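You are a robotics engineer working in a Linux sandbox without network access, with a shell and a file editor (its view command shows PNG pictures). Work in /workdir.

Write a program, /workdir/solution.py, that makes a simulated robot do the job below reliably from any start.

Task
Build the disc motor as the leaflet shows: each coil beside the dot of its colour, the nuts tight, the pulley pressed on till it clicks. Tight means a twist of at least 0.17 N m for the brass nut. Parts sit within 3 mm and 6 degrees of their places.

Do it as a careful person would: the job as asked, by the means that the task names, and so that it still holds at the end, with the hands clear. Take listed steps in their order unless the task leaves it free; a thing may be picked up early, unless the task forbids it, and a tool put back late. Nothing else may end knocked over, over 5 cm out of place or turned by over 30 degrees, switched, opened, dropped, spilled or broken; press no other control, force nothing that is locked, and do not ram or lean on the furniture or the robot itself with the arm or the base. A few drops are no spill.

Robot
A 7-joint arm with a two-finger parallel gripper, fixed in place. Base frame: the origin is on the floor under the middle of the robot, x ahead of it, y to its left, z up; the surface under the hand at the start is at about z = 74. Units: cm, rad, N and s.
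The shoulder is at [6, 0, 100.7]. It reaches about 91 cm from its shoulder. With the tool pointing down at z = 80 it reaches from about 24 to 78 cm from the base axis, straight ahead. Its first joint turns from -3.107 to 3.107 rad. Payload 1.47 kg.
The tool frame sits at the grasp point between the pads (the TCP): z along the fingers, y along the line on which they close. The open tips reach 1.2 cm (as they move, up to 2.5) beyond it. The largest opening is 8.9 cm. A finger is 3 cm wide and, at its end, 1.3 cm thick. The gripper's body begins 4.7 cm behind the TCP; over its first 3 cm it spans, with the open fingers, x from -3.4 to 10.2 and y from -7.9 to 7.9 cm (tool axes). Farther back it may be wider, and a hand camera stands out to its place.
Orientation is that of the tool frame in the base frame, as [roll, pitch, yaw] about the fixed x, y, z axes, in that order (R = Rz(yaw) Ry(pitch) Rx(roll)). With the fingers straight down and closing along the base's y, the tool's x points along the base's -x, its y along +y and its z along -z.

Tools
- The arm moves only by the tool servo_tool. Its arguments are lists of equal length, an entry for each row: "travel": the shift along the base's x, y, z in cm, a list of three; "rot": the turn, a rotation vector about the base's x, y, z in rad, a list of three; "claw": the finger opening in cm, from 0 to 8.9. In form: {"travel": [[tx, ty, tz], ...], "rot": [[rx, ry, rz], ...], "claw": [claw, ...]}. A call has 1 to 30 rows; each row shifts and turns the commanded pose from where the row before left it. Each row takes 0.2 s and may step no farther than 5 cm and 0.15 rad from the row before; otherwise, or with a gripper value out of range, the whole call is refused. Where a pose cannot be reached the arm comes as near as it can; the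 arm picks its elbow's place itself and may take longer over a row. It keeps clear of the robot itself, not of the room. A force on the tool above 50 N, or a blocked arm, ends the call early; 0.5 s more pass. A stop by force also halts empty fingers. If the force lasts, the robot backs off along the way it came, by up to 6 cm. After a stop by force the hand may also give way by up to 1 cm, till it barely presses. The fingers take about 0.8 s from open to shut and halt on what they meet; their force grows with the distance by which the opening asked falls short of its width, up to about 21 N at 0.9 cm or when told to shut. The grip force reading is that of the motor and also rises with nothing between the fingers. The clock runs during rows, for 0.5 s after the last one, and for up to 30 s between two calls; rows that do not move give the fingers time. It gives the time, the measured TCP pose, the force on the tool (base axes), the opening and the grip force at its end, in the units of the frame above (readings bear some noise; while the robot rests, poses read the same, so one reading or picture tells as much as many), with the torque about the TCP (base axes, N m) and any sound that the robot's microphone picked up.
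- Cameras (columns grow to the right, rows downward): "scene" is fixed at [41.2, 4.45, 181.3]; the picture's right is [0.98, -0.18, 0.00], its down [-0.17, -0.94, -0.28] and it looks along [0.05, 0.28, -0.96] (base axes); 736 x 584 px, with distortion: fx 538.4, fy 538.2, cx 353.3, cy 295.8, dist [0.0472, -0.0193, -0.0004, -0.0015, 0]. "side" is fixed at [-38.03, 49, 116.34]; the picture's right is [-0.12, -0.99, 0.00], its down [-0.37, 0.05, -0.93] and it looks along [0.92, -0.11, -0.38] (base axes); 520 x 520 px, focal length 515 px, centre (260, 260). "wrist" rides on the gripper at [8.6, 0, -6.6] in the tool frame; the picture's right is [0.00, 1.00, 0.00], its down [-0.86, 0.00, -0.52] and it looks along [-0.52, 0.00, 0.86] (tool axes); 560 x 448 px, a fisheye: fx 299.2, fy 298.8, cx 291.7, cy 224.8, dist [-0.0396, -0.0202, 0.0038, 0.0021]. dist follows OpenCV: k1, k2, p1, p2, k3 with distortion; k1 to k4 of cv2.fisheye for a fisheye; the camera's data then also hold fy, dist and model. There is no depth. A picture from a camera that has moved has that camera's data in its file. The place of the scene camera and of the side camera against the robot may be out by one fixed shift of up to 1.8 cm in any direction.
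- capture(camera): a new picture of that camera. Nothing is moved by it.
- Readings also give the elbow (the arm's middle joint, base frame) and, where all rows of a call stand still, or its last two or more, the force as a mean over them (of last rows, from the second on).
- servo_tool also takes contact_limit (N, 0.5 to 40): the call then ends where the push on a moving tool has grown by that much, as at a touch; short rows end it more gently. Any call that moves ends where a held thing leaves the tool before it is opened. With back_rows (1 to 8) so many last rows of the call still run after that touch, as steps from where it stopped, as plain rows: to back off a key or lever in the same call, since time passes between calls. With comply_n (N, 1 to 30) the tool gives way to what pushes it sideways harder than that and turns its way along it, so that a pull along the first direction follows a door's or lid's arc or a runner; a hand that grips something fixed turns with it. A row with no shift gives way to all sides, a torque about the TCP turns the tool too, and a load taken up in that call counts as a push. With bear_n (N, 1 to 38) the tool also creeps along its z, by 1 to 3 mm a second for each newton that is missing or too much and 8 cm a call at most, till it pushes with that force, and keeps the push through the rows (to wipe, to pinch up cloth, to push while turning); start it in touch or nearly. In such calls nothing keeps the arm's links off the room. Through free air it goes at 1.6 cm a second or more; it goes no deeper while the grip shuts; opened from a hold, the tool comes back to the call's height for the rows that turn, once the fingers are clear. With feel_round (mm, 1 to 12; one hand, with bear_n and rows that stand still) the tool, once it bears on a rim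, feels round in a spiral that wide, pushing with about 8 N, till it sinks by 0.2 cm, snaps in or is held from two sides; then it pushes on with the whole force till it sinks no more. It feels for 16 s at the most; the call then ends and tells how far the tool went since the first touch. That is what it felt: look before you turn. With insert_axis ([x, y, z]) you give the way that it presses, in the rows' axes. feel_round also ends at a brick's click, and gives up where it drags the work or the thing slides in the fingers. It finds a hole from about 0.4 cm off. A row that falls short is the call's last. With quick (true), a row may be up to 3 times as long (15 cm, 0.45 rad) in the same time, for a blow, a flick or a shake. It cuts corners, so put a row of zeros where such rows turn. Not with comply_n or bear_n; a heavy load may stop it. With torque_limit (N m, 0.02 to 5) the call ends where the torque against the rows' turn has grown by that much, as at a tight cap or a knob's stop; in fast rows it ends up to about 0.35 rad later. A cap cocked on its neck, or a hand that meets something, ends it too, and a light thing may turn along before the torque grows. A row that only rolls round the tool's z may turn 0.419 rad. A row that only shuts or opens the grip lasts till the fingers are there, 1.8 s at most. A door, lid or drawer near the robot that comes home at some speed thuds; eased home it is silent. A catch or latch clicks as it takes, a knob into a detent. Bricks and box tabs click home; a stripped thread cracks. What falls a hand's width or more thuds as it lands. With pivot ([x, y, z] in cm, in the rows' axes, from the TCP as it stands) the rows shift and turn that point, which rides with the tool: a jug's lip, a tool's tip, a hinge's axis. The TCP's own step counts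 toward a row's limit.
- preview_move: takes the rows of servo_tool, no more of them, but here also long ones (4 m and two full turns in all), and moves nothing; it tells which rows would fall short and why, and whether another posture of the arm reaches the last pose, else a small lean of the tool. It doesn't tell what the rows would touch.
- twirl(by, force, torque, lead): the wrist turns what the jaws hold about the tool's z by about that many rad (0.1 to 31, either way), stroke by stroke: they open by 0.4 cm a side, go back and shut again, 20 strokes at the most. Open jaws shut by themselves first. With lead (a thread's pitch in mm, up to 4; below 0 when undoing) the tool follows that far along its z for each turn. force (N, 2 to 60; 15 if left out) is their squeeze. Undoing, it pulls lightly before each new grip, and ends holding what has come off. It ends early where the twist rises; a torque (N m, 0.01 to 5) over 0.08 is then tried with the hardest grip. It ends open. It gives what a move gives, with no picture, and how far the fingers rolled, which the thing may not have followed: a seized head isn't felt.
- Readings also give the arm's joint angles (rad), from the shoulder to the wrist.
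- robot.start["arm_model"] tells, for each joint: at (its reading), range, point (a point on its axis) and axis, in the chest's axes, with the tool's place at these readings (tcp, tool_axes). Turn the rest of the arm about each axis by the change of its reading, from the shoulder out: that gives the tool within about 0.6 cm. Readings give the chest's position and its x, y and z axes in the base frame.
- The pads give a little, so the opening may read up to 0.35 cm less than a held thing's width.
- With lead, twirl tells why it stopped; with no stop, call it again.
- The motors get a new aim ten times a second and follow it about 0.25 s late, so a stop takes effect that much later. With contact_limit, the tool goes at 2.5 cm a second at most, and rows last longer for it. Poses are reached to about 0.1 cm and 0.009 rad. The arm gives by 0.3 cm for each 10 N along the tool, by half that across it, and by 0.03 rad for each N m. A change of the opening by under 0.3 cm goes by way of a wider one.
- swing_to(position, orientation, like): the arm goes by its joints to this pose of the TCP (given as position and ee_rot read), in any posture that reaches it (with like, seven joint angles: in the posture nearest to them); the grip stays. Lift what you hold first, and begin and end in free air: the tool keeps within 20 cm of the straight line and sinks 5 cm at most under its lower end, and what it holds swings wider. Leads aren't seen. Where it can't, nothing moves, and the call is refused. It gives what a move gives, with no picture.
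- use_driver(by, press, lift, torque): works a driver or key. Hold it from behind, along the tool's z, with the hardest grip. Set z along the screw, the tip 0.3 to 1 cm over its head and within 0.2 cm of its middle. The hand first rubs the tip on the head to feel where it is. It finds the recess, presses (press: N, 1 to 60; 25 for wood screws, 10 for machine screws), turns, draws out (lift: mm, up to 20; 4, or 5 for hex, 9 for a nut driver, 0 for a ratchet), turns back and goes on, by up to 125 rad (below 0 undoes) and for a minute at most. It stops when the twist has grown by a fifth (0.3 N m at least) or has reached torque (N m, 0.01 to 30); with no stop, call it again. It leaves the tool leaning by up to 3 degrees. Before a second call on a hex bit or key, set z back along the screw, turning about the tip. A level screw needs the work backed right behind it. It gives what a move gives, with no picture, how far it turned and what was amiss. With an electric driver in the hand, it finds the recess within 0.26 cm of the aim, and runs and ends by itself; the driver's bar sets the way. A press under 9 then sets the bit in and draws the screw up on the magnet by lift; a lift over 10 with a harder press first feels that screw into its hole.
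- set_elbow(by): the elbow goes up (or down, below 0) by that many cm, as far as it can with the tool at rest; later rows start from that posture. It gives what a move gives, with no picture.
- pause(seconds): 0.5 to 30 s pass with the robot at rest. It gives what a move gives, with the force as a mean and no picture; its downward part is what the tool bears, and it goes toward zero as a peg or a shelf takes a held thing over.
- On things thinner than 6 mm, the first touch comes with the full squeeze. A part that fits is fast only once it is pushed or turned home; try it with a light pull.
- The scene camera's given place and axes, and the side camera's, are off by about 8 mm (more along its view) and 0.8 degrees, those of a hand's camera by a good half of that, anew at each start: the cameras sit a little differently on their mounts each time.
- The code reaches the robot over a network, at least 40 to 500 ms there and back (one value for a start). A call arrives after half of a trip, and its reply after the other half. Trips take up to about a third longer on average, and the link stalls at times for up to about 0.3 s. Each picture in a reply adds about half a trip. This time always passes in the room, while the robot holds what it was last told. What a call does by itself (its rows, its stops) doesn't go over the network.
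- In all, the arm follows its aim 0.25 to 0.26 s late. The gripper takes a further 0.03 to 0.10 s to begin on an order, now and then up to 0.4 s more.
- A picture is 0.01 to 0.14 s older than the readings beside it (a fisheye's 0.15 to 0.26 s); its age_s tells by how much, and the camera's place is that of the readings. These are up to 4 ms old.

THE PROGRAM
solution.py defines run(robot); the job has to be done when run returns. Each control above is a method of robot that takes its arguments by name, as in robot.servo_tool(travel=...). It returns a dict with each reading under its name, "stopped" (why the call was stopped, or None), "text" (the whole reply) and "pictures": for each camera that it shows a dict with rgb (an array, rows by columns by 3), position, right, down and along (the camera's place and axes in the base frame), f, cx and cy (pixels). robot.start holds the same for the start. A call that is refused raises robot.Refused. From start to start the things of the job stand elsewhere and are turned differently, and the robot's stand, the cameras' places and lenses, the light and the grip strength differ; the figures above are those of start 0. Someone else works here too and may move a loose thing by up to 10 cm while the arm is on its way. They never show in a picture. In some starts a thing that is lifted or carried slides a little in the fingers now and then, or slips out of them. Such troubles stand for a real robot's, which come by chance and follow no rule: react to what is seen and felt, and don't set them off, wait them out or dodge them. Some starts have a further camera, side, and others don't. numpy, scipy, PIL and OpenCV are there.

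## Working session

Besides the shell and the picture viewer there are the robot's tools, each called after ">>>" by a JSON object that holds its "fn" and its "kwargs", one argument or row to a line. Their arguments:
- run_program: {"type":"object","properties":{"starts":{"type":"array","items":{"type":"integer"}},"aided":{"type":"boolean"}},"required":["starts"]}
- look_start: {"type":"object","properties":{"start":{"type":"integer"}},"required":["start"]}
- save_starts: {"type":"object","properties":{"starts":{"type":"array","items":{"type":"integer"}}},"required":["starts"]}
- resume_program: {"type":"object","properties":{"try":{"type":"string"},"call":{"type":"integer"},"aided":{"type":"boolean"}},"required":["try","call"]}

Start 0 reads:
clock: 0.0
position: [45.63, 7.78, 100.0]
ee_rot: [-3.142, 0.0, 3.14]
force: [0.1, 0.9, 0.6]
wrist_torque: [-0.02, 0.0, 0.02]
finger_gap: 8.86
finger_force: 0.1
joint angles: [1.62, -0.744, -1.11, 2.15, -0.661, 1.419, -2.382]
elbow: [11.57, -17.9, 123.82]
chest position: [-0.01, -0.01, 100.69]
chest axes: [[1.0, -0.0002, 0.0], [0.0002, 1.0, 0.0], [0.0, 0.0, 1.0]]
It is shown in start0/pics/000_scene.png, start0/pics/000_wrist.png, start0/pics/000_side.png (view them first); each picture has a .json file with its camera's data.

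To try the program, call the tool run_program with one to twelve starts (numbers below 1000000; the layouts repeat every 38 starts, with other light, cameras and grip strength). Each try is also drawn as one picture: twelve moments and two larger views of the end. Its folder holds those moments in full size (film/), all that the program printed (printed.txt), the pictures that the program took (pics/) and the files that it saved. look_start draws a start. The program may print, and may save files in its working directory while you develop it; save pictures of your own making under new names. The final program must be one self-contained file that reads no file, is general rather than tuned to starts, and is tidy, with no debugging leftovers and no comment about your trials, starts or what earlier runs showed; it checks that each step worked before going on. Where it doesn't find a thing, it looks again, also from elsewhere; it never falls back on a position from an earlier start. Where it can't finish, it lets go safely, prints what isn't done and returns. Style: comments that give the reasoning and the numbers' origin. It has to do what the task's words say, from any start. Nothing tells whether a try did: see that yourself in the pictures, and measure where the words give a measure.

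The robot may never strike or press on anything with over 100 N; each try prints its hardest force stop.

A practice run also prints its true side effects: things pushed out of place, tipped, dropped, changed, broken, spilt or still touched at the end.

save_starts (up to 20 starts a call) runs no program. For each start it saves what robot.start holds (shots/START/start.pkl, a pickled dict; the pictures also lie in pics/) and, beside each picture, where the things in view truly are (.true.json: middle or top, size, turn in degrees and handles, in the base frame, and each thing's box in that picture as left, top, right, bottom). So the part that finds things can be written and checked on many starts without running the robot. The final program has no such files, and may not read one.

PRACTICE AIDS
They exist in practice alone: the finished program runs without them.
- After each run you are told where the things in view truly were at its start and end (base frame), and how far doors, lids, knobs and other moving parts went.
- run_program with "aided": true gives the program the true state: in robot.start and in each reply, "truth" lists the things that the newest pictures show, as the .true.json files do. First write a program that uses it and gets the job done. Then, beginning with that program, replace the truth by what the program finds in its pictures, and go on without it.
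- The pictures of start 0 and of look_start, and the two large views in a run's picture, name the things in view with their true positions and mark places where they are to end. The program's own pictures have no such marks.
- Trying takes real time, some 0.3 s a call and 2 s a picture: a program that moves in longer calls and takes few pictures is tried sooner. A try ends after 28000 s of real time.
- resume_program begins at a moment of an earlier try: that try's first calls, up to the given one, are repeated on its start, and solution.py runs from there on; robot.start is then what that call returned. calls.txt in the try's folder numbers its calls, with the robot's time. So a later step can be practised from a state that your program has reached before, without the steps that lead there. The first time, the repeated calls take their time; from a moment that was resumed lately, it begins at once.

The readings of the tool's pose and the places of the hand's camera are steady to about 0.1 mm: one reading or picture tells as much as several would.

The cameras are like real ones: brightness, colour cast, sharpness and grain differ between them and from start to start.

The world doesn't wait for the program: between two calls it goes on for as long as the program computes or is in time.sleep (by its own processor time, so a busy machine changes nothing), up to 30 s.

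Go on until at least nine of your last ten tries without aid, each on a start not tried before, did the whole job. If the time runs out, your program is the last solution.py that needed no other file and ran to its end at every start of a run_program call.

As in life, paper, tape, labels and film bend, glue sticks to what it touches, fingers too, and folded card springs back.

```bash
cd /workdir; ls -laR . | head -50; for f in start0/pics/*.json; do echo $f; cat $f; echo; done; nproc; free -g
```

```text
.:
total 16
drwxr-xr-x  4 agent agent 4096 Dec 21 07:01 .
drwxr-xr-x 22 root  root  4096 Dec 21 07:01 ..
drwxr-xr-x  2 agent agent 4096 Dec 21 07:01 pics
drwxr-xr-x  3 agent agent 4096 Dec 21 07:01 start0

./pics:
total 8
drwxr-xr-x 2 agent agent 4096 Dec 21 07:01 .
drwxr-xr-x 4 agent agent 4096 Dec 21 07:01 ..

./start0:
total 12
drwxr-xr-x 3 agent agent 4096 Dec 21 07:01 .
drwxr-xr-x 4 agent agent 4096 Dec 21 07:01 ..
drwxr-xr-x 2 agent agent 4096 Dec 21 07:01 pics

./start0/pics:
total 1244
drwxr-xr-x 2 agent agent   4096 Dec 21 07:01 .
drwxr-xr-x 3 agent agent   4096 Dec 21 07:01 ..
-rw-r--r-- 1 agent agent    271 Jan  1  1970 000_scene.json
-rw-r--r-- 1 agent agent 564048 Jan  1  1970 000_scene.png
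-rw-r--r-- 1 agent agent    196 Jan  1  1970 000_side.json
-rw-r--r-- 1 agent agent 361972 Jan  1  1970 000_side.png
-rw-r--r-- 1 agent agent    267 Jan  1  1970 000_wrist.json
-rw-r--r-- 1 agent agent 321901 Jan  1  1970 000_wrist.png
start0/pics/000_scene.json
{"position": [41.2, 4.45, 181.3], "right": [0.9839, -0.1787, 0.0], "down": [-0.1716, -0.9447, -0.2796], "along": [0.05, 0.2751, -0.9601], "f": 538.4, "cx": 353.3, "cy": 295.8, "fy": 538.2, "dist": [0.0472, -0.0193, -0.0004, -0.0015, 0], "model": "radial", "age_s": 0.091}
start0/pics/000_side.json
{"position": [-38.03, 49.0, 116.34], "right": [-0.1224, -0.9925, 0.0], "down": [-0.3746, 0.0462, -0.926], "along": [0.9191, -0.1133, -0.3774], "f": 514.9, "cx": 260.0, "cy": 260.0, "age_s": 0.092}
start0/pics/000_wrist.json
{"position": [37.02, 7.85, 106.61], "right": [0.0021, 1.0, 0.0002], "down": [0.8559, -0.002, 0.517], "along": [0.517, -0.0009, -0.8559], "f": 299.2, "cx": 291.7, "cy": 224.8, "fy": 298.8, "dist": [-0.0396, -0.0202, 0.0038, 0.0021], "model": "fisheye", "age_s": 0.222}
2
               total        used        free      shared  buff/cache   available
Mem:               3           0           3           0           0           3
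Swap:              0           0           0
```

View /workdir/start0/pics/000_scene.png

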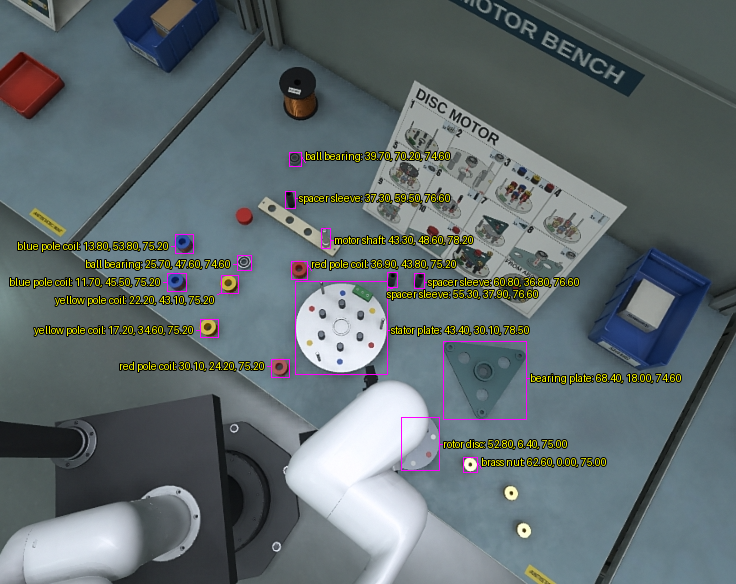

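View /workdir/start0/pics/000_wrist.png

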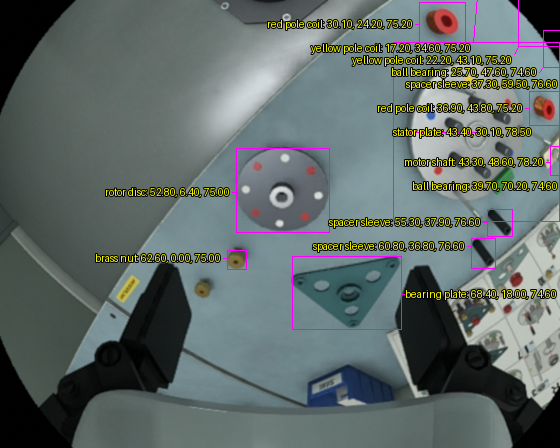

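View /workdir/start0/pics/000_side.png

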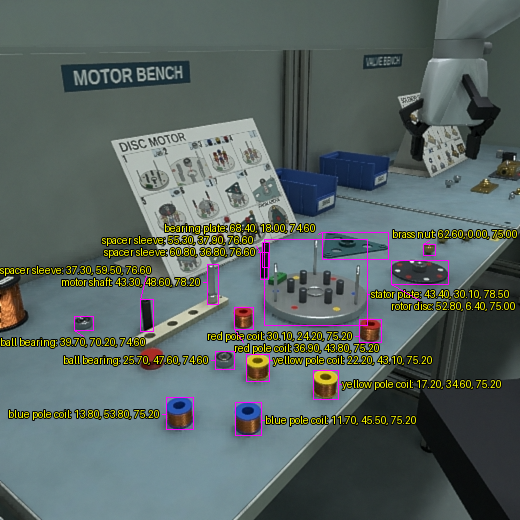

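>>> {"fn": "save_starts", "kwargs": {
  "starts": [0,1,2,3,4,5,6,7,8,9,10,11,12,13,14,15,16,17,18,19]
}}

```text
shots/0: start.pkl, pics/000_scene.true.json, pics/000_wrist.true.json, pics/000_side.true.json
shots/1: start.pkl, pics/000_scene.true.json, pics/000_wrist.true.json, pics/000_side.true.json
shots/2: start.pkl, pics/000_scene.true.json, pics/000_wrist.true.json, pics/000_side.true.json
shots/3: start.pkl, pics/000_scene.true.json, pics/000_wrist.true.json, pics/000_side.true.json
shots/4: start.pkl, pics/000_scene.true.json, pics/000_wrist.true.json, pics/000_side.true.json
shots/5: start.pkl, pics/000_scene.true.json, pics/000_wrist.true.json, pics/000_side.true.json
shots/6: start.pkl, pics/000_scene.true.json, pics/000_wrist.true.json, pics/000_side.true.json
shots/7: start.pkl, pics/000_scene.true.json, pics/000_wrist.true.json, pics/000_side.true.json
shots/8: start.pkl, pics/000_scene.true.json, pics/000_wrist.true.json, pics/000_side.true.json
shots/9: start.pkl, pics/000_scene.true.json, pics/000_wrist.true.json, pics/000_side.true.json
shots/10: start.pkl, pics/000_scene.true.json, pics/000_wrist.true.json, pics/000_side.true.json
shots/11: start.pkl, pics/000_scene.true.json, pics/000_wrist.true.json, pics/000_side.true.json
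shots/12: start.pkl, pics/000_scene.true.json, pics/000_wrist.true.json, pics/000_side.true.json
shots/13: start.pkl, pics/000_scene.true.json, pics/000_wrist.true.json, pics/000_side.true.json
shots/14: start.pkl, pics/000_scene.true.json, pics/000_wrist.true.json, pics/000_side.true.json
shots/15: start.pkl, pics/000_scene.true.json, pics/000_wrist.true.json, pics/000_side.true.json
shots/16: start.pkl, pics/000_scene.true.json, pics/000_wrist.true.json, pics/000_side.true.json
shots/17: start.pkl, pics/000_scene.true.json, pics/000_wrist.true.json, pics/000_side.true.json
shots/18: start.pkl, pics/000_scene.true.json, pics/000_wrist.true.json, pics/000_side.true.json
shots/19: start.pkl, pics/000_scene.true.json, pics/000_wrist.true.json, pics/000_side.true.json
```

```bash
cd /workdir; ls -R shots | head -40; python3 -V; python3 -c "import cv2,scipy,numpy;print(cv2.__version__,scipy.__version__,numpy.__version__)"; pip list 2>/dev/null; which gcc g++
```

```text
shots:
0
1
10
11
12
13
14
15
16
17
18
19
2
3
4
5
6
7
8
9

shots/0:
pics
start.pkl

shots/0/pics:
000_scene.json
000_scene.png
000_scene.true.json
000_side.json
000_side.png
000_side.true.json
000_wrist.json
000_wrist.png
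000_wrist.true.json

shots/1:
pics
start.pkl
Python 3.13.15
4.12.0 1.16.1 2.3.5which: no gcc in (/usr/local/sbin:/usr/local/bin:/usr/sbin:/usr/bin:/sbin:/bin)
which: no g++ in (/usr/local/sbin:/usr/local/bin:/usr/sbin:/usr/bin:/sbin:/bin)
```

```bash
cd /workdir; cat shots/0/pics/000_scene.true.json; echo; python3 -c "
import pickle
s=pickle.load(open('shots/0/start.pkl','rb'))
for k,v in s.items():
    if k=='pictures':
        for c,p in v.items(): print(c,{a:(b if a!='rgb' else b.shape) for a,b in p.items()})
    else: print(k,v)
"
```

```text
{"time_s": 0.0, "things": [{"name": "stator plate", "centre": [43.4, 30.1, 78.5], "size": [18.6, 18.6, 9.0], "yaw": 138.0, "tilt": 0, "foot_top_z": [74.0, 83.0], "box": [295, 281, 387, 374]}, {"name": "red pole coil", "centre": [30.1, 24.2, 75.2], "size": [3.2, 3.2, 2.4], "yaw": 144.0, "tilt": 0, "foot_top_z": [74.0, 76.4], "box": [271, 359, 289, 377]}, {"name": "yellow pole coil", "centre": [17.2, 34.6, 75.2], "size": [3.2, 3.2, 2.4], "yaw": -85.0, "tilt": 0, "foot_top_z": [74.0, 76.4], "box": [200, 319, 218, 337]}, {"name": "blue pole coil", "centre": [13.8, 53.8, 75.2], "size": [3.2, 3.2, 2.4], "yaw": 131.0, "tilt": 0, "foot_top_z": [74.0, 76.4], "box": [175, 234, 193, 253]}, {"name": "red pole coil", "centre": [36.9, 43.8, 75.2], "size": [3.2, 3.2, 2.4], "yaw": -67.0, "tilt": 0, "foot_top_z": [74.0, 76.4], "box": [291, 261, 307, 279]}, {"name": "yellow pole coil", "centre": [22.2, 43.1, 75.2], "size": [3.2, 3.2, 2.4], "yaw": -129.0, "tilt": 0, "foot_top_z": [74.0, 76.4], "box": [221, 275, 238, 293]}, {"name": "blue pole coil", "centre": [11.7, 45.5, 75.2], "size": [3.2, 3.2, 2.4], "yaw": -49.0, "tilt": 0, "foot_top_z": [74.0, 76.4], "box": [167, 273, 186, 291]}, {"name": "ball bearing", "centre": [25.7, 47.6, 74.6], "size":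 [2.8, 2.8, 1.2], "yaw": -57.0, "tilt": 0, "foot_top_z": [74.0, 75.2], "box": [237, 255, 251, 270]}, {"name": "ball bearing", "centre": [39.7, 70.2, 74.6], "size": [2.8, 2.8, 1.2], "yaw": 21.0, "tilt": 0, "foot_top_z": [74.0, 75.2], "box": [289, 152, 301, 166]}, {"name": "motor shaft", "centre": [43.3, 48.6, 78.2], "size": [1.8, 1.8, 8.2], "yaw": -45.0, "tilt": 0, "foot_top_z": [74.1, 82.3], "box": [321, 228, 330, 248]}, {"name": "rotor disc", "centre": [52.8, 6.4, 75.0], "size": [11.2, 11.2, 2.1], "yaw": -50.0, "tilt": 0, "foot_top_z": [74.0, 76.1], "box": [401, 417, 439, 470]}, {"name": "spacer sleeve", "centre": [60.8, 36.8, 76.6], "size": [1.6, 1.6, 5.2], "yaw": 150.0, "tilt": 0, "foot_top_z": [74.0, 79.2], "box": [414, 273, 424, 288]}, {"name": "spacer sleeve", "centre": [55.3, 37.9, 76.6], "size": [1.6, 1.6, 5.2], "yaw": -70.0, "tilt": 0, "foot_top_z": [74.0, 79.2], "box": [387, 272, 397, 287]}, {"name": "spacer sleeve", "centre": [37.3, 59.5, 76.6], "size": [1.6, 1.6, 5.2], "yaw": 110.0, "tilt": 0, "foot_top_z": [74.0, 79.2], "box": [285, 191, 295, 208]}, {"name": "bearing plate", "centre": [68.4, 18.0, 74.6], "size": [16.4, 14.6, 1.3], "yaw": 43.0, "tilt": 0, "foot_top_z": [74.0, 75.3], "box": [443, 341, 526, 419]}, {"name": "brass nut", "centre": [62.6, 0.0, 75.0], "size": [2.5, 2.5, 2.0], "yaw": -31.0, "tilt": 0, "foot_top_z": [74.0, 76.0], "box": [463, 457, 477, 472]}]}
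stopped None
text clock: 0.0
position: [45.63, 7.78, 100.0]
ee_rot: [-3.142, 0.0, 3.14]
force: [0.1, 0.9, 0.6]
wrist_torque: [-0.02, 0.0, 0.02]
finger_gap: 8.86
finger_force: 0.1
joint angles: [1.62, -0.744, -1.11, 2.15, -0.661, 1.419, -2.382]
elbow: [11.57, -17.9, 123.82]
chest position: [-0.01, -0.01, 100.69]
chest axes: [[1.0, -0.0002, 0.0], [0.0002, 1.0, 0.0], [0.0, 0.0, 1.0]]
clock 0.0
position [45.63, 7.78, 100.0]
ee_rot [-3.142, 0.0, 3.14]
force [0.1, 0.9, 0.6]
wrist_torque [-0.02, 0.0, 0.02]
finger_gap 8.86
finger_force 0.1
joint angles [1.62, -0.744, -1.11, 2.15, -0.661, 1.419, -2.382]
elbow [11.57, -17.9, 123.82]
chest position [-0.01, -0.01, 100.69]
chest axes [[1.0, -0.0002, 0.0], [0.0002, 1.0, 0.0], [0.0, 0.0, 1.0]]
scene {'position': array([ 41.2 ,   4.45, 181.3 ]), 'right': array([ 0.9839, -0.1787,  0.    ]), 'down': array([-0.1716, -0.9447, -0.2796]), 'along': array([ 0.05  ,  0.2751, -0.9601]), 'f': 538.4, 'cx': 353.3, 'cy': 295.8, 'fy': 538.2, 'dist': array([ 0.0472, -0.0193, -0.0004, -0.0015,  0.    ]), 'model': 'radial', 'age_s': 0.091, 'rgb': (584, 736, 3)}
wrist {'position': array([ 37.02,   7.85, 106.61]), 'right': array([2.1e-03, 1.0e+00, 2.0e-04]), 'down': array([ 0.8559, -0.002 ,  0.517 ]), 'along': array([ 0.517 , -0.0009, -0.8559]), 'f': 299.2, 'cx': 291.7, 'cy': 224.8, 'fy': 298.8, 'dist': array([-0.0396, -0.0202,  0.0038,  0.0021]), 'model': 'fisheye', 'age_s': 0.222, 'rgb': (448, 560, 3)}
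side {'position': array([-38.03,  49.  , 116.34]), 'right': array([-0.1224, -0.9925,  0.    ]), 'down': array([-0.3746,  0.0462, -0.926 ]), 'along': array([ 0.9191, -0.1133, -0.3774]), 'f': 514.9, 'cx': 260.0, 'cy': 260.0, 'age_s': 0.092, 'rgb': (520, 520, 3)}
arm_model {'at': [1.61897, -0.74421, -1.11073, 2.1499, -0.66131, 1.41948, -2.38272], 'range': [[-3.05433, 3.05433], [-2.02458, 2.05949], [-3.05433, 3.05433], [-0.05236, 3.15905], [-3.05433, 3.05433], [-1.65806, 3.10669], [-3.05433, 3.05433]], 'point': [[6.0, 0.0, 0.0], [6.0, 0.0, 0.0], [6.96, -19.83, 21.55], [11.57, -17.89, 23.13], [40.11, 2.56, 24.01], [40.11, 2.56, 24.01], [45.63, 7.78, 14.31]], 'axis': [[0.0, 0.0, 1.0], [-0.9988, -0.0482, 0.0], [0.0326, -0.6767, 0.7356], [-0.4752, 0.637, 0.607], [0.7181, 0.6794, -0.1508], [-0.6873, 0.7264, -0.0001], [0.0, -0.0001, -1.0]], 'slides': [False, False, False, False, False, False, False], 'tcp': [45.63, 7.78, -0.67], 'tool_axes': [[-1.0, 0.0011, 0.0], [0.0011, 1.0, -0.0001], [0.0, -0.0001, -1.0]]}
```

>>> {"fn": "save_starts", "kwargs": {
  "starts": [20,21,22,23,24,25,26,27,28,29,30,31,32,33,34,35,36,37]
}}

```text
shots/20: start.pkl, pics/000_scene.true.json, pics/000_wrist.true.json, pics/000_side.true.json
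shots/21: start.pkl, pics/000_scene.true.json, pics/000_wrist.true.json, pics/000_side.true.json
shots/22: start.pkl, pics/000_scene.true.json, pics/000_wrist.true.json, pics/000_side.true.json
shots/23: start.pkl, pics/000_scene.true.json, pics/000_wrist.true.json, pics/000_side.true.json
shots/24: start.pkl, pics/000_scene.true.json, pics/000_wrist.true.json, pics/000_side.true.json
shots/25: start.pkl, pics/000_scene.true.json, pics/000_wrist.true.json, pics/000_side.true.json
shots/26: start.pkl, pics/000_scene.true.json, pics/000_wrist.true.json, pics/000_side.true.json
shots/27: start.pkl, pics/000_scene.true.json, pics/000_wrist.true.json, pics/000_side.true.json
shots/28: start.pkl, pics/000_scene.true.json, pics/000_wrist.true.json, pics/000_side.true.json
shots/29: start.pkl, pics/000_scene.true.json, pics/000_wrist.true.json, pics/000_side.true.json
shots/30: start.pkl, pics/000_scene.true.json, pics/000_wrist.true.json, pics/000_side.true.json
shots/31: start.pkl, pics/000_scene.true.json, pics/000_wrist.true.json, pics/000_side.true.json
shots/32: start.pkl, pics/000_scene.true.json, pics/000_wrist.true.json, pics/000_side.true.json
shots/33: start.pkl, pics/000_scene.true.json, pics/000_wrist.true.json, pics/000_side.true.json
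shots/34: start.pkl, pics/000_scene.true.json, pics/000_wrist.true.json, pics/000_side.true.json
shots/35: start.pkl, pics/000_scene.true.json, pics/000_wrist.true.json, pics/000_side.true.json
shots/36: start.pkl, pics/000_scene.true.json, pics/000_wrist.true.json, pics/000_side.true.json
shots/37: start.pkl, pics/000_scene.true.json, pics/000_wrist.true.json, pics/000_side.true.json
```

```bash
cd /workdir; mkdir -p dev v; cat > dev/mont.py <<'E'
import cv2,numpy as np,sys
def mont(files,cols,out,scale=1.0):
    ims=[cv2.imread(f) if isinstance(f,str) else f for f in files]
    ims=[cv2.resize(i,None,fx=scale,fy=scale,interpolation=cv2.INTER_AREA if scale<1 else cv2.INTER_CUBIC) for i in ims]
    h=max(i.shape[0] for i in ims);w=max(i.shape[1] for i in ims)
    rows=(len(ims)+cols-1)//cols
    M=np.zeros((rows*h,cols*w,3),np.uint8)
    for k,i in enumerate(ims): M[k//cols*h:k//cols*h+i.shape[0],k%cols*w:k%cols*w+i.shape[1]]=i
    cv2.imwrite(out,M)
if __name__=='__main__':
    mont(sys.argv[4:],int(sys.argv[2]),sys.argv[1],float(sys.argv[3]))
E
python3 dev/mont.py v/a.png 3 0.9 shots/{1,2,3,4,5,6}/pics/000_scene.png
python3 - <<'E'
import json,pickle,numpy as np
for s in range(38):
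    st=pickle.load(open(f'shots/{s}/start.pkl','rb'))
    T=json.load(open(f'shots/{s}/pics/000_scene.true.json'))['things']
    sp=[t for t in T if t['name']=='stator plate']
    c=np.array([t['centre'] for t in T]);r=np.hypot(c[:,0],c[:,1])
    print(s,st['position'],list(st['pictures']),st['pictures']['scene']['position'],st['pictures']['scene']['rgb'].shape,sp and (sp[0]['centre'],sp[0]['yaw']),len(T),r.min().round(),r.max().round(),c[:,0].min(),c[:,0].max(),c[:,1].min(),c[:,1].max())
E
```

```text
0 [45.63, 7.78, 100.0] ['scene', 'wrist', 'side'] [ 41.2    4.45 181.3 ] (584, 736, 3) ([43.4, 30.1, 78.5], 138.0) 16 39.0 81.0 11.7 68.4 0.0 70.2
1 [16.74, 48.67, 104.3] ['scene', 'wrist', 'side'] [3.1730e+01 4.0000e-02 1.7803e+02] (584, 736, 3) ([35.4, 23.6, 78.5], 122.0) 16 40.0 72.0 11.1 71.1 2.6 60.2
2 [26.97, 25.94, 98.47] ['scene', 'wrist', 'side'] [ 41.64  -1.17 181.2 ] (584, 736, 3) ([49.8, 22.3, 78.5], -43.0) 16 36.0 78.0 18.1 76.7 -7.0 62.3
3 [37.53, -2.08, 108.77] ['scene', 'wrist', 'side'] [ 29.31  -2.37 179.31] (584, 736, 3) ([50.0, 10.6, 78.5], -46.0) 16 32.0 82.0 22.5 80.0 -18.2 46.7
4 [45.6, 8.01, 98.65] ['scene', 'wrist', 'side'] [ 11.08  35.04 173.98] (584, 736, 3) ([49.0, 37.3, 78.5], -48.0) 16 48.0 88.0 15.0 74.0 8.5 74.7
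5 [34.63, 35.64, 103.96] ['scene', 'wrist', 'side'] [ 51.26 -14.42 172.  ] (584, 736, 3) ([52.6, 22.9, 78.5], 46.0) 16 39.0 83.0 17.5 82.8 -7.0 53.3
6 [46.17, 2.95, 102.42] ['scene', 'wrist', 'side'] [  4.55  30.1  206.14] (584, 736, 3) ([51.2, 28.0, 78.5], -47.0) 16 51.0 91.0 25.2 89.7 4.2 58.8
7 [38.17, 26.16, 108.74] ['scene', 'wrist', 'side'] [ 43.87  53.45 175.19] (584, 736, 3) ([44.6, 19.1, 78.5], -45.0) 16 32.0 68.0 10.9 67.2 -10.9 48.8
8 [28.37, 37.8, 105.02] ['scene', 'wrist', 'side'] [ 36.97 -18.6  182.82] (584, 736, 3) ([40.3, 21.4, 78.5], 26.0) 16 37.0 75.0 3.9 74.6 -10.9 50.1
9 [44.89, -11.34, 106.77] ['scene', 'wrist', 'side'] [ 31.65  11.12 179.38] (584, 736, 3) ([52.8, 24.5, 78.5], -36.0) 16 42.0 79.0 21.6 76.4 0.2 54.3
10 [23.56, 33.0, 107.31] ['scene', 'wrist', 'side'] [ 40.62  43.66 184.91] (584, 736, 3) ([49.8, 29.4, 78.5], -44.0) 16 45.0 78.0 15.6 75.8 0.6 65.9
11 [45.76, -6.92, 108.61] ['scene', 'wrist', 'side'] [ 45.47   2.02 178.91] (584, 736, 3) ([46.0, 28.7, 78.5], -48.0) 16 44.0 83.0 17.1 75.9 -2.2 65.8
12 [50.31, -4.99, 102.72] ['scene', 'wrist', 'side'] [ 50.65  15.72 181.49] (584, 736, 3) ([47.4, 30.8, 78.5], -48.0) 16 42.0 83.0 10.2 80.3 3.0 67.6
13 [46.8, -0.54, 102.97] ['scene', 'wrist', 'side'] [ 11.86  25.29 176.07] (584, 736, 3) ([42.9, 21.0, 78.5], -45.0) 16 38.0 75.0 7.9 72.4 -7.1 52.7
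14 [50.19, -18.2, 98.88] ['scene', 'wrist', 'side'] [ 26.56  44.04 173.24] (584, 736, 3) ([44.1, 11.0, 78.5], -90.0) 16 33.0 74.0 27.3 66.1 -22.6 51.1
15 [45.49, -8.61, 107.98] ['scene', 'wrist', 'side'] [ 59.41  30.12 179.65] (584, 736, 3) ([60.7, 20.5, 78.5], 49.0) 16 38.0 81.0 20.8 79.7 -13.8 50.0
16 [46.72, 20.28, 102.55] ['scene', 'wrist', 'side'] [ 72.23  35.49 176.57] (584, 736, 3) ([43.0, 20.1, 78.5], -140.0) 16 37.0 76.0 16.7 75.4 -5.4 49.0
17 [42.3, -18.84, 100.98] ['scene', 'wrist', 'side'] [ 17.02  12.65 182.08] (584, 736, 3) ([49.0, 21.6, 78.5], 138.0) 16 34.0 76.0 11.2 75.6 -7.9 50.9
18 [45.9, 6.09, 103.38] ['scene', 'wrist', 'side'] [ 38.14  19.67 179.31] (584, 736, 3) ([59.3, 38.7, 78.5], 38.0) 16 50.0 85.0 17.1 81.1 5.3 58.8
19 [44.52, -2.55, 101.44] ['scene', 'wrist', 'side'] [ 29.06  10.68 176.99] (584, 736, 3) ([55.7, 39.9, 78.5], -69.0) 16 46.0 83.0 18.2 79.4 0.3 62.3
20 [44.97, -10.91, 105.72] ['scene', 'wrist', 'side'] [ 62.53  -8.35 179.89] (584, 736, 3) ([43.0, -0.4, 78.5], 2.0) 16 38.0 73.0 33.3 66.7 -33.0 42.6
21 [23.66, 32.45, 107.79] ['scene', 'wrist', 'side'] [ 52.25 -23.24 174.92] (584, 736, 3) ([55.2, 15.5, 78.5], -45.0) 16 36.0 85.0 26.2 85.2 -16.8 49.6
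22 [44.38, 27.04, 99.66] ['scene', 'wrist', 'side'] [  7.11   8.3  209.07] (584, 736, 3) ([36.8, 27.5, 78.5], -31.0) 16 43.0 79.0 2.6 65.5 3.9 73.1
23 [45.91, -2.1, 101.92] ['scene', 'wrist', 'side'] [ 44.84   4.35 180.08] (584, 736, 3) ([50.2, 16.3, 78.5], 147.0) 16 35.0 83.0 20.4 81.3 -6.8 45.7
24 [36.23, 28.56, 99.37] ['scene', 'wrist', 'side'] [ 39.06  39.41 179.38] (584, 736, 3) ([47.6, 31.6, 78.5], -47.0) 16 44.0 86.0 9.6 71.6 0.7 67.2
25 [26.01, 33.96, 106.28] ['scene', 'wrist', 'side'] [ 44.49 -13.93 215.56] (584, 736, 3) ([56.0, 27.9, 78.5], -41.0) 16 48.0 93.0 27.6 91.7 5.0 62.9
26 [31.84, 42.42, 104.4] ['scene', 'wrist', 'side'] [ 24.52  33.81 222.58] (584, 736, 3) ([41.9, 28.9, 78.5], -50.0) 16 38.0 76.0 10.1 73.7 0.0 70.8
27 [46.17, 3.34, 104.87] ['scene', 'wrist', 'side'] [ 58.77  -0.8  171.86] (584, 736, 3) ([51.4, 26.9, 78.5], -59.0) 16 40.0 76.0 20.2 74.5 -3.0 57.7
28 [45.82, -6.67, 109.12] ['scene', 'wrist', 'side'] [ 34.97  39.68 179.37] (584, 736, 3) ([41.2, 26.9, 78.5], 146.0) 16 32.0 64.0 5.2 62.7 -10.0 47.8
29 [45.61, -10.36, 108.32] ['scene', 'wrist', 'side'] [ 35.92   8.91 180.09] (584, 736, 3) ([59.5, 28.6, 78.5], -77.0) 16 44.0 84.0 22.7 82.5 -1.7 62.7
30 [14.26, 40.24, 108.26] ['scene', 'wrist', 'side'] [ 30.39   3.55 174.71] (584, 736, 3) ([46.7, 30.0, 78.5], -44.0) 16 42.0 80.0 15.8 77.8 -1.2 68.5
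31 [29.23, 37.53, 100.14] ['scene', 'wrist', 'side'] [ 70.37  37.53 175.74] (584, 736, 3) ([51.1, 35.2, 78.5], 60.0) 16 43.0 78.0 15.3 76.8 3.3 64.3
32 [39.25, 6.84, 105.95] ['scene', 'wrist', 'side'] [ 45.63  -3.38 177.73] (584, 736, 3) ([32.7, 24.3, 78.5], -37.0) 16 37.0 69.0 1.0 67.8 -1.9 49.2
33 [41.82, 15.63, 106.63] ['scene', 'wrist', 'side'] [ 48.73  10.05 180.34] (584, 736, 3) ([62.1, 39.9, 78.5], -138.0) 16 47.0 87.0 23.1 82.4 7.2 62.5
34 [39.78, 15.97, 101.48] ['scene', 'wrist', 'side'] [ 63.84  -5.72 176.85] (584, 736, 3) ([64.2, 37.0, 78.5], -41.0) 16 51.0 89.0 24.9 87.4 4.0 67.3
35 [23.84, 46.25, 102.88] ['scene', 'wrist', 'side'] [ 35.74   8.36 183.31] (584, 736, 3) ([51.4, 28.7, 78.5], -145.0) 16 38.0 77.0 10.4 74.2 -3.4 66.4
36 [39.74, 35.06, 103.77] ['scene', 'wrist', 'side'] [ 51.38  -7.33 175.45] (584, 736, 3) ([47.9, 27.4, 78.5], 125.0) 16 43.0 79.0 19.8 77.4 1.0 56.4
37 [47.31, 7.3, 98.93] ['scene', 'wrist', 'side'] [ 13.22  -2.98 216.64] (584, 736, 3) ([49.4, 31.2, 78.5], -55.0) 16 46.0 79.0 14.1 72.2 0.8 70.9
```

View /workdir/v/a.png

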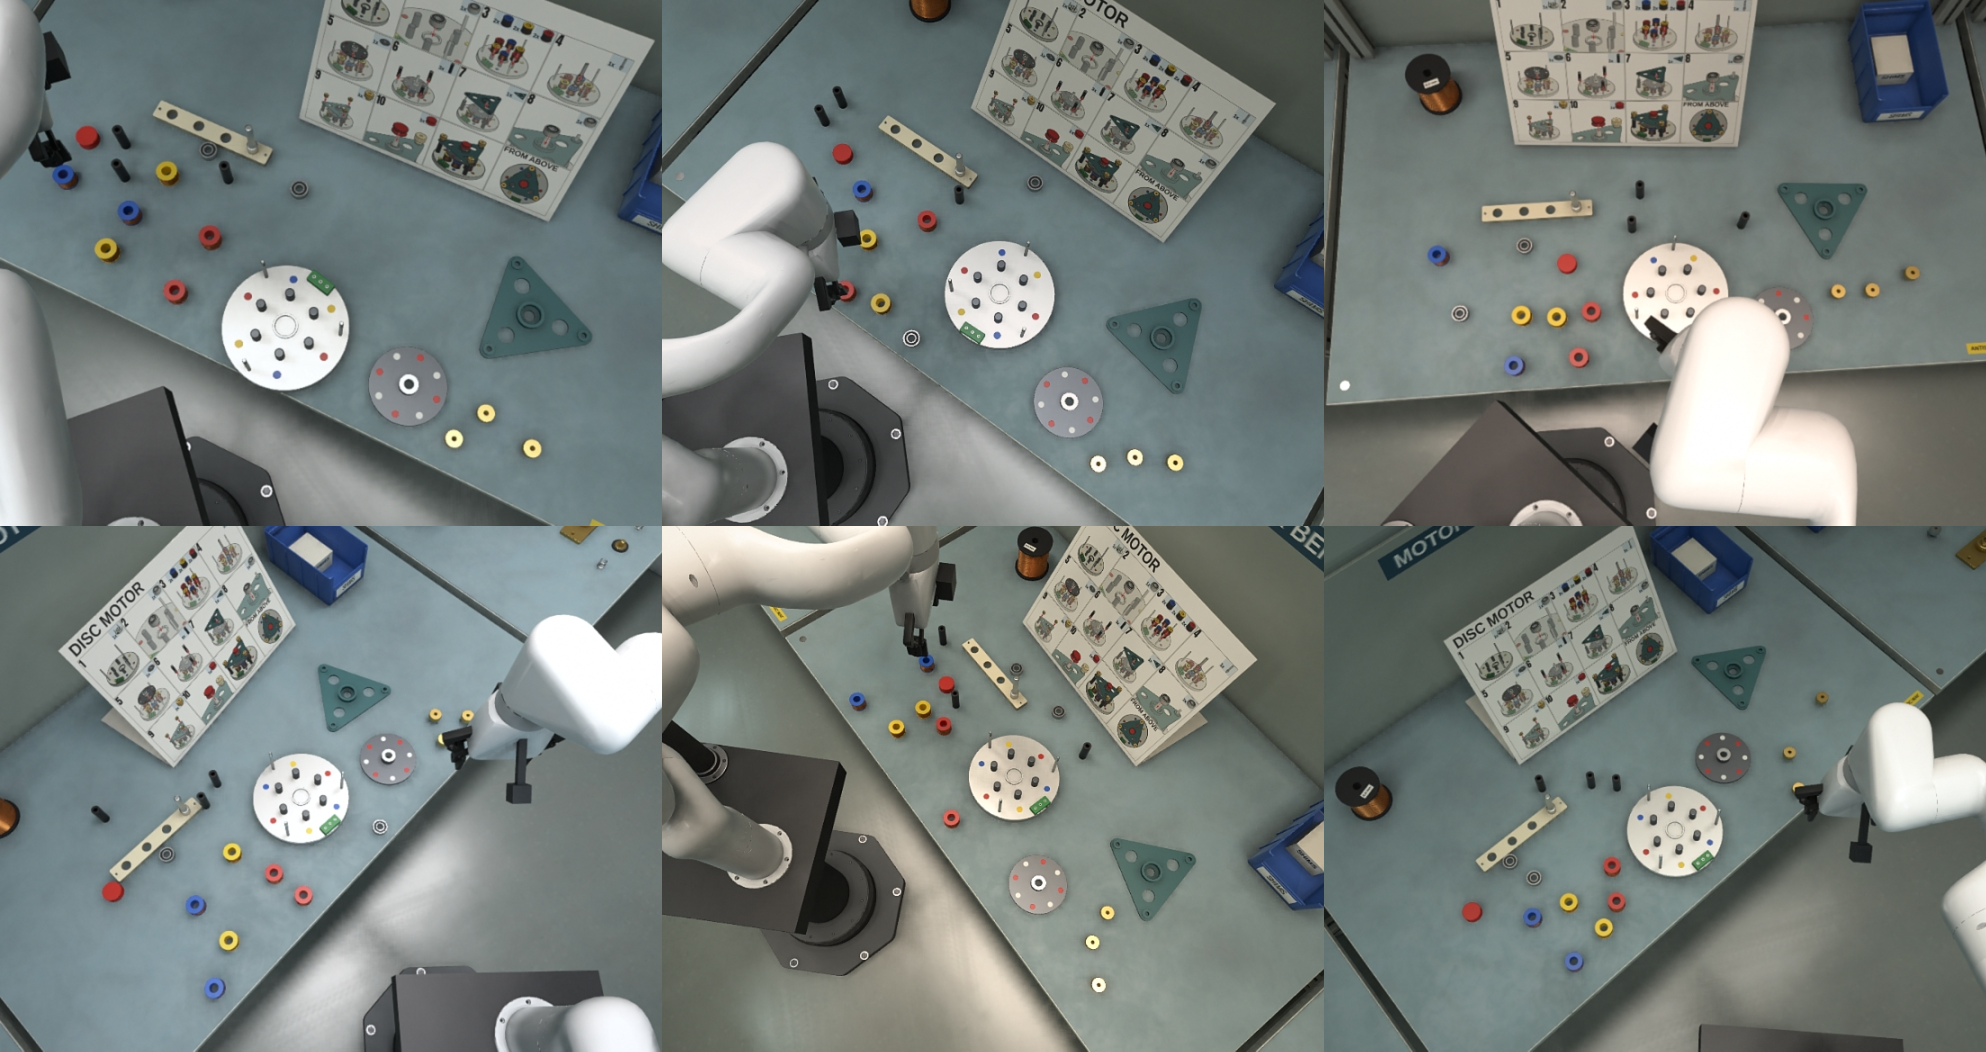

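```bash
cd /workdir; cat > dev/geo.py <<'E'
import numpy as np, cv2, json, pickle
from scipy.spatial.transform import Rotation as Rot
class Cam:
    def __init__(s,p):
        s.p=np.array(p['position'],float); s.R=np.array([p['right'],p['down'],p['along']],float)
        s.K=np.array([[p['f'],0,p['cx']],[0,p.get('fy',p['f']),p['cy']],[0,0,1.]])
        s.d=np.array(p.get('dist',[0,0,0,0,0]),float); s.fish=p.get('model')=='fisheye'; s.rgb=p.get('rgb')
    def proj(s,P):
        P=np.asarray(P,float); q=(P.reshape(-1,3)-s.p)@s.R.T
        if s.fish:
            r=np.hypot(q[:,0],q[:,1])+1e-12; t=np.arctan2(r,q[:,2]); t2=t*t; d=s.d
            k=t*(1+t2*(d[0]+t2*(d[1]+t2*(d[2]+t2*d[3]))))/r; x=q[:,0]*k;y=q[:,1]*k
        else:
            a=q[:,0]/q[:,2];b=q[:,1]/q[:,2];r2=a*a+b*b;d=s.d
            k=1+r2*(d[0]+r2*(d[1]+r2*d[4])); x=a*k+2*d[2]*a*b+d[3]*(r2+2*a*a); y=b*k+d[2]*(r2+2*b*b)+2*d[3]*a*b
        return np.stack([s.K[0,0]*x+s.K[0,2],s.K[1,1]*y+s.K[1,2]],-1).reshape(P.shape[:-1]+(2,))
    def ray(s,uv):
        uv=np.asarray(uv,float).reshape(-1,1,2)
        n=(cv2.fisheye.undistortPoints(uv,s.K,s.d[:4]) if s.fish else cv2.undistortPoints(uv,s.K,s.d)).reshape(-1,2)
        v=np.c_[n,np.ones(len(n))]@s.R
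        return v/np.linalg.norm(v,axis=1,keepdims=True)
    def on(s,uv,z):
        v=s.ray(uv); return s.p+v*((z-s.p[2])/v[:,2])[:,None]
def start(n): return pickle.load(open(f'/workdir/shots/{n}/start.pkl','rb'))
def load(png):
    p=json.load(open(png[:-4]+'.json')); p['rgb']=cv2.imread(png)[:,:,::-1].copy(); return p
E
python3 - <<'E'
import sys; sys.path.insert(0,'dev')
from geo import *
c=Cam(start(0)['pictures']['scene']);d=Cam(start(0)['pictures']['side'])
print(c.on([[364,213],[534,318]],74))
for a,b in [((415,81),(111,141)),((626,207),(253,118))]:
    v=c.ray(a)[0];w=d.ray(b)[0]
    t=np.linalg.lstsq(np.c_[v,-w],d.p-c.p,rcond=None)[0];print(c.p+v*t[0],d.p+w*t[1])
print(c.on([[244,216]],75.5))
for s in range(3):
  for cam in ['scene','wrist','side']:
    print(s,cam,[t['name'] for t in json.load(open(f'shots/{s}/pics/000_{cam}.true.json'))['things']])
names={}
for s in range(38):
  for cam in ['scene','wrist','side']:
    for t in json.load(open(f'shots/{s}/pics/000_{cam}.true.json'))['things']: names.setdefault(t['name'],set()).add((tuple(t['size']),tuple(t['foot_top_z'])))
for k,v in names.items(): print(k,v)
E
```

```text
[[52.42362875 53.2019831  74.        ]
 [82.28130763 23.9403694  74.        ]]
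[ 63.17583789  64.50467826 100.19629542] [ 63.16055761  64.86524221 100.45914106]
[ 91.5804283   34.37865737 100.71260494] [ 91.64206344  34.74869728 100.88856301]
[[26.96944504 56.35697878 75.5       ]]
0 scene ['stator plate', 'red pole coil', 'yellow pole coil', 'blue pole coil', 'red pole coil', 'yellow pole coil', 'blue pole coil', 'ball bearing', 'ball bearing', 'motor shaft', 'rotor disc', 'spacer sleeve', 'spacer sleeve', 'spacer sleeve', 'bearing plate', 'brass nut']
0 wrist ['stator plate', 'red pole coil', 'yellow pole coil', 'blue pole coil', 'red pole coil', 'yellow pole coil', 'blue pole coil', 'ball bearing', 'ball bearing', 'motor shaft', 'rotor disc', 'spacer sleeve', 'spacer sleeve', 'spacer sleeve', 'bearing plate', 'brass nut']
0 side ['stator plate', 'red pole coil', 'yellow pole coil', 'blue pole coil', 'red pole coil', 'yellow pole coil', 'blue pole coil', 'ball bearing', 'ball bearing', 'motor shaft', 'rotor disc', 'spacer sleeve', 'spacer sleeve', 'spacer sleeve', 'bearing plate', 'brass nut']
1 scene ['stator plate', 'red pole coil', 'yellow pole coil', 'blue pole coil', 'red pole coil', 'yellow pole coil', 'blue pole coil', 'ball bearing', 'ball bearing', 'motor shaft', 'rotor disc', 'spacer sleeve', 'spacer sleeve', 'spacer sleeve', 'bearing plate', 'brass nut']
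1 wrist ['stator plate', 'red pole coil', 'yellow pole coil', 'blue pole coil', 'red pole coil', 'yellow pole coil', 'blue pole coil', 'ball bearing', 'ball bearing', 'motor shaft', 'rotor disc', 'spacer sleeve', 'spacer sleeve', 'spacer sleeve', 'bearing plate', 'brass nut']
1 side ['stator plate', 'red pole coil', 'yellow pole coil', 'blue pole coil', 'red pole coil', 'yellow pole coil', 'blue pole coil', 'ball bearing', 'ball bearing', 'motor shaft', 'rotor disc', 'spacer sleeve', 'spacer sleeve', 'spacer sleeve', 'bearing plate', 'brass nut']
2 scene ['stator plate', 'red pole coil', 'yellow pole coil', 'blue pole coil', 'red pole coil', 'yellow pole coil', 'blue pole coil', 'ball bearing', 'ball bearing', 'motor shaft', 'rotor disc', 'spacer sleeve', 'spacer sleeve', 'spacer sleeve', 'bearing plate', 'brass nut']
2 wrist ['stator plate', 'red pole coil', 'yellow pole coil', 'blue pole coil', 'red pole coil', 'yellow pole coil', 'blue pole coil', 'ball bearing', 'ball bearing', 'motor shaft', 'rotor disc', 'spacer sleeve', 'spacer sleeve', 'spacer sleeve', 'bearing plate', 'brass nut']
2 side ['stator plate', 'red pole coil', 'yellow pole coil', 'blue pole coil', 'red pole coil', 'yellow pole coil', 'blue pole coil', 'ball bearing', 'ball bearing', 'motor shaft', 'rotor disc', 'spacer sleeve', 'spacer sleeve', 'spacer sleeve', 'bearing plate', 'brass nut']
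stator plate {((18.6, 18.6, 9.0), (74.0, 83.0))}
red pole coil {((3.2, 3.2, 2.4), (74.0, 76.4))}
yellow pole coil {((3.2, 3.2, 2.4), (74.0, 76.4))}
blue pole coil {((3.2, 3.2, 2.4), (74.0, 76.4))}
ball bearing {((2.8, 2.8, 1.2), (74.0, 75.2))}
motor shaft {((1.8, 1.8, 8.2), (74.1, 82.3))}
rotor disc {((11.2, 11.2, 2.1), (74.0, 76.1))}
spacer sleeve {((1.6, 1.6, 5.2), (74.0, 79.2))}
bearing plate {((16.4, 14.6, 1.3), (74.0, 75.3))}
brass nut {((2.5, 2.5, 2.0), (74.0, 76.0))}
```

```bash
cd /workdir; cat > solution.py <<'E'
import numpy as np, pickle
from scipy.spatial.transform import Rotation as Rot
def down(h,tilt=0):
    return Rot.from_euler('z',h)*Rot.from_euler('y',-tilt)*Rot.from_matrix(np.diag([-1.,1,-1]))
def run(robot):
    S={'r':robot.start}
    def go(p,R,claw=8.9):
        r=S['r'];p0=np.array(r['position']);R0=Rot.from_euler('xyz',r['ee_rot'])
        d=np.array(p)-p0;w=(R*R0.inv()).as_rotvec()
        n=int(max(1,np.ceil(np.linalg.norm(d)/3),np.ceil(np.linalg.norm(w)/.12)))
        S['r']=r=robot.servo_tool(travel=[(d/n).tolist()]*n,rot=[(w/n).tolist()]*n,claw=[claw]*n)
        print('GO',np.round(p,2),r['text'],list(r['pictures']),list(r))
    def cam(c,R,claw=8.9):
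        go(np.array(c)-R.apply([8.6,0,-6.6]),R,claw)
        r=robot.capture(camera='wrist');print(r['text'])
    o=np.array([52.4,53.2,74]);u=np.array([29.9,-29.3,0]);v=np.array([10.8,11.5,26.3])
    n=np.cross(u,v);n/=np.linalg.norm(n)
    h=np.radians(45.5)
    go([45,15,105],down(h))
    for a,b in [(.8,.72),(.5,.72),(.2,.72),(.2,.4),(.5,.4),(.8,.4)]:
        cam(o+a*u+b*v+n*17,down(h,.49))
    go([50,25,105],down(h))
    for t,z in [((43.4,30.1),96),((52.8,6.4),92),((68.4,18),92),((62.6,0),90),((43.3,48.6),94),((26,50),92)]:
        hh=np.arctan2(t[1],t[0]);R=down(hh)
        c=np.array([t[0]-np.cos(hh)*(z-75)*.45,t[1]-np.sin(hh)*(z-75)*.45,z])
        go(np.r_[S['r']['position'][:2],95],R)
        go(np.r_[(c-R.apply([8.6,0,-6.6]))[:2],95],R)
        cam(c,R)
    print(S['r'].get('truth'))
E
```

```text
(no output)
```

>>> {"fn": "run_program", "kwargs": {
  "starts": [0],
  "aided": true
}}

```text
start 0: the program ran to its end; ended at 47 s after 38 calls; force stops 0; side effects: none; picture: runs/003_start0/film.png
truly, at the start (base frame, cm): stator plate middle [43.4, 30.1, 78.5], turned 138.0 degrees; red pole coil middle [30.1, 24.2, 75.2], turned 144.0 degrees; yellow pole coil middle [17.2, 34.6, 75.2], turned -85.0 degrees; blue pole coil middle [13.8, 53.8, 75.2], turned 131.0 degrees; red pole coil middle [36.9, 43.8, 75.2], turned -67.0 degrees; yellow pole coil middle [22.2, 43.1, 75.2], turned -129.0 degrees; blue pole coil middle [11.7, 45.5, 75.2], turned -49.0 degrees; ball bearing middle [25.7, 47.6, 74.6], turned -57.0 degrees; ball bearing middle [39.7, 70.2, 74.6], turned 21.0 degrees; motor shaft middle [43.3, 48.6, 78.2], turned -45.0 degrees; rotor disc middle [52.8, 6.4, 75.0], turned -50.0 degrees; spacer sleeve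 middle [60.8, 36.8, 76.6], turned 150.0 degrees; spacer sleeve middle [55.3, 37.9, 76.6], turned -70.0 degrees; spacer sleeve middle [37.3, 59.5, 76.6], turned 110.0 degrees; bearing plate middle [68.4, 18.0, 74.6], turned 43.0 degrees; brass nut middle [62.6, 0.0, 75.0], turned -31.0 degrees
truly, at the end (base frame, cm): stator plate middle [43.4, 30.1, 78.5], turned 138.0 degrees; red pole coil middle [30.1, 24.2, 75.2], turned 144.0 degrees; yellow pole coil middle [17.2, 34.6, 75.2], turned -85.0 degrees; blue pole coil middle [13.8, 53.8, 75.2], turned 131.0 degrees; red pole coil middle [36.9, 43.8, 75.2], turned -67.0 degrees; yellow pole coil middle [22.2, 43.1, 75.2], turned -129.0 degrees; blue pole coil middle [11.7, 45.5, 75.2], turned -49.0 degrees; ball bearing middle [25.7, 47.6, 74.6], turned -57.0 degrees; ball bearing middle [39.7, 70.2, 74.6], turned 21.0 degrees; motor shaft middle [43.3, 48.6, 78.2], turned -45.0 degrees; rotor disc middle [52.8, 6.4, 75.0], turned -50.0 degrees; spacer sleeve middle [60.8, 36.8, 76.6], turned 150.0 degrees; spacer sleeve middle [55.3, 37.9, 76.6], turned -70.0 degrees; spacer sleeve middle [37.3, 59.5, 76.6], turned 110.0 degrees; bearing plate middle [68.4, 18.0, 74.6], turned 43.0 degrees; brass nut middle [62.6, 0.0, 75.0], turned -31.0 degrees
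[[1.0, 0.0, 0.0], [0.0, 1.0, 0.0], [0.0, 0.0, 1.0]] [] ['stopped', 'text', 'clock', 'position', 'ee_rot', 'force', 'wrist_torque', 'finger_gap', 'finger_force', 'joint angles', 'elbow', 'out of reach, approached as far as the arm can', "joints allow a turn about the tool's z of", 'chest position', 'chest axes', 'truth', 'pictures']
taken
[{'name': 'stator plate', 'centre': [43.4, 30.1, 78.5], 'size': [18.6, 18.6, 9.0], 'yaw': 138.0, 'tilt': 0, 'foot_top_z': [74.0, 83.0]}, {'name': 'red pole coil', 'centre': [30.1, 24.2, 75.2], 'size': [3.2, 3.2, 2.4], 'yaw': 144.0, 'tilt': 0, 'foot_top_z': [74.0, 76.4]}, {'name': 'yellow pole coil', 'centre': [17.2, 34.6, 75.2], 'size': [3.2, 3.2, 2.4], 'yaw': -85.0, 'tilt': 0, 'foot_top_z': [74.0, 76.4]}, {'name': 'blue pole coil', 'centre': [13.8, 53.8, 75.2], 'size': [3.2, 3.2, 2.4], 'yaw': 131.0, 'tilt': 0, 'foot_top_z': [74.0, 76.4]}, {'name': 'red pole coil', 'centre': [36.9, 43.8, 75.2], 'size': [3.2, 3.2, 2.4], 'yaw': -67.0, 'tilt': 0, 'foot_top_z': [74.0, 76.4]}, {'name': 'yellow pole coil', 'centre': [22.2, 43.1, 75.2], 'size': [3.2, 3.2, 2.4], 'yaw': -129.0, 'tilt': 0, 'foot_top_z': [74.0, 76.4]}, {'name': 'blue pole coil', 'centre': [11.7, 45.5, 75.2], 'size': [3.2, 3.2, 2.4], 'yaw': -49.0, 'tilt': 0, 'foot_top_z': [74.0, 76.4]}, {'name': 'ball bearing', 'centre': [25.7, 47.6, 74.6], 'size': [2.8, 2.8, 1.2], 'yaw': -57.0, 'tilt': 0, 'foot_top_z': [74.0, 75.2]}, {'name': 'ball bearing', 'centre': [39.7, 70.2, 74.6], 'size': [2.8, 2.8, 1.2], 'yaw': 21.0, 'tilt': 0, 'foot_top_z': [74.0, 75.2]}, {'name': 'motor shaft', 'centre': [43.3, 48.6, 78.2], 'size': [1.8, 1.8, 8.2], 'yaw': -45.0, 'tilt': 0, 'foot_top_z': [74.1, 82.3]}, {'name': 'rotor disc', 'centre': [52.8, 6.4, 75.0], 'size': [11.2, 11.2, 2.1], 'yaw': -50.0, 'tilt': 0, 'foot_top_z':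 [74.0, 76.1]}, {'name': 'spacer sleeve', 'centre': [60.8, 36.8, 76.6], 'size': [1.6, 1.6, 5.2], 'yaw': 150.0, 'tilt': 0, 'foot_top_z': [74.0, 79.2]}, {'name': 'spacer sleeve', 'centre': [55.3, 37.9, 76.6], 'size': [1.6, 1.6, 5.2], 'yaw': -70.0, 'tilt': 0, 'foot_top_z': [74.0, 79.2]}, {'name': 'spacer sleeve', 'centre': [37.3, 59.5, 76.6], 'size': [1.6, 1.6, 5.2], 'yaw': 110.0, 'tilt': 0, 'foot_top_z': [74.0, 79.2]}, {'name': 'bearing plate', 'centre': [68.4, 18.0, 74.6], 'size': [16.4, 14.6, 1.3], 'yaw': 43.0, 'tilt': 0, 'foot_top_z': [74.0, 75.3]}, {'name': 'brass nut', 'centre': [62.6, 0.0, 75.0], 'size': [2.5, 2.5, 2.0], 'yaw': -31.0, 'tilt': 0, 'foot_top_z': [74.0, 76.0]}]
```

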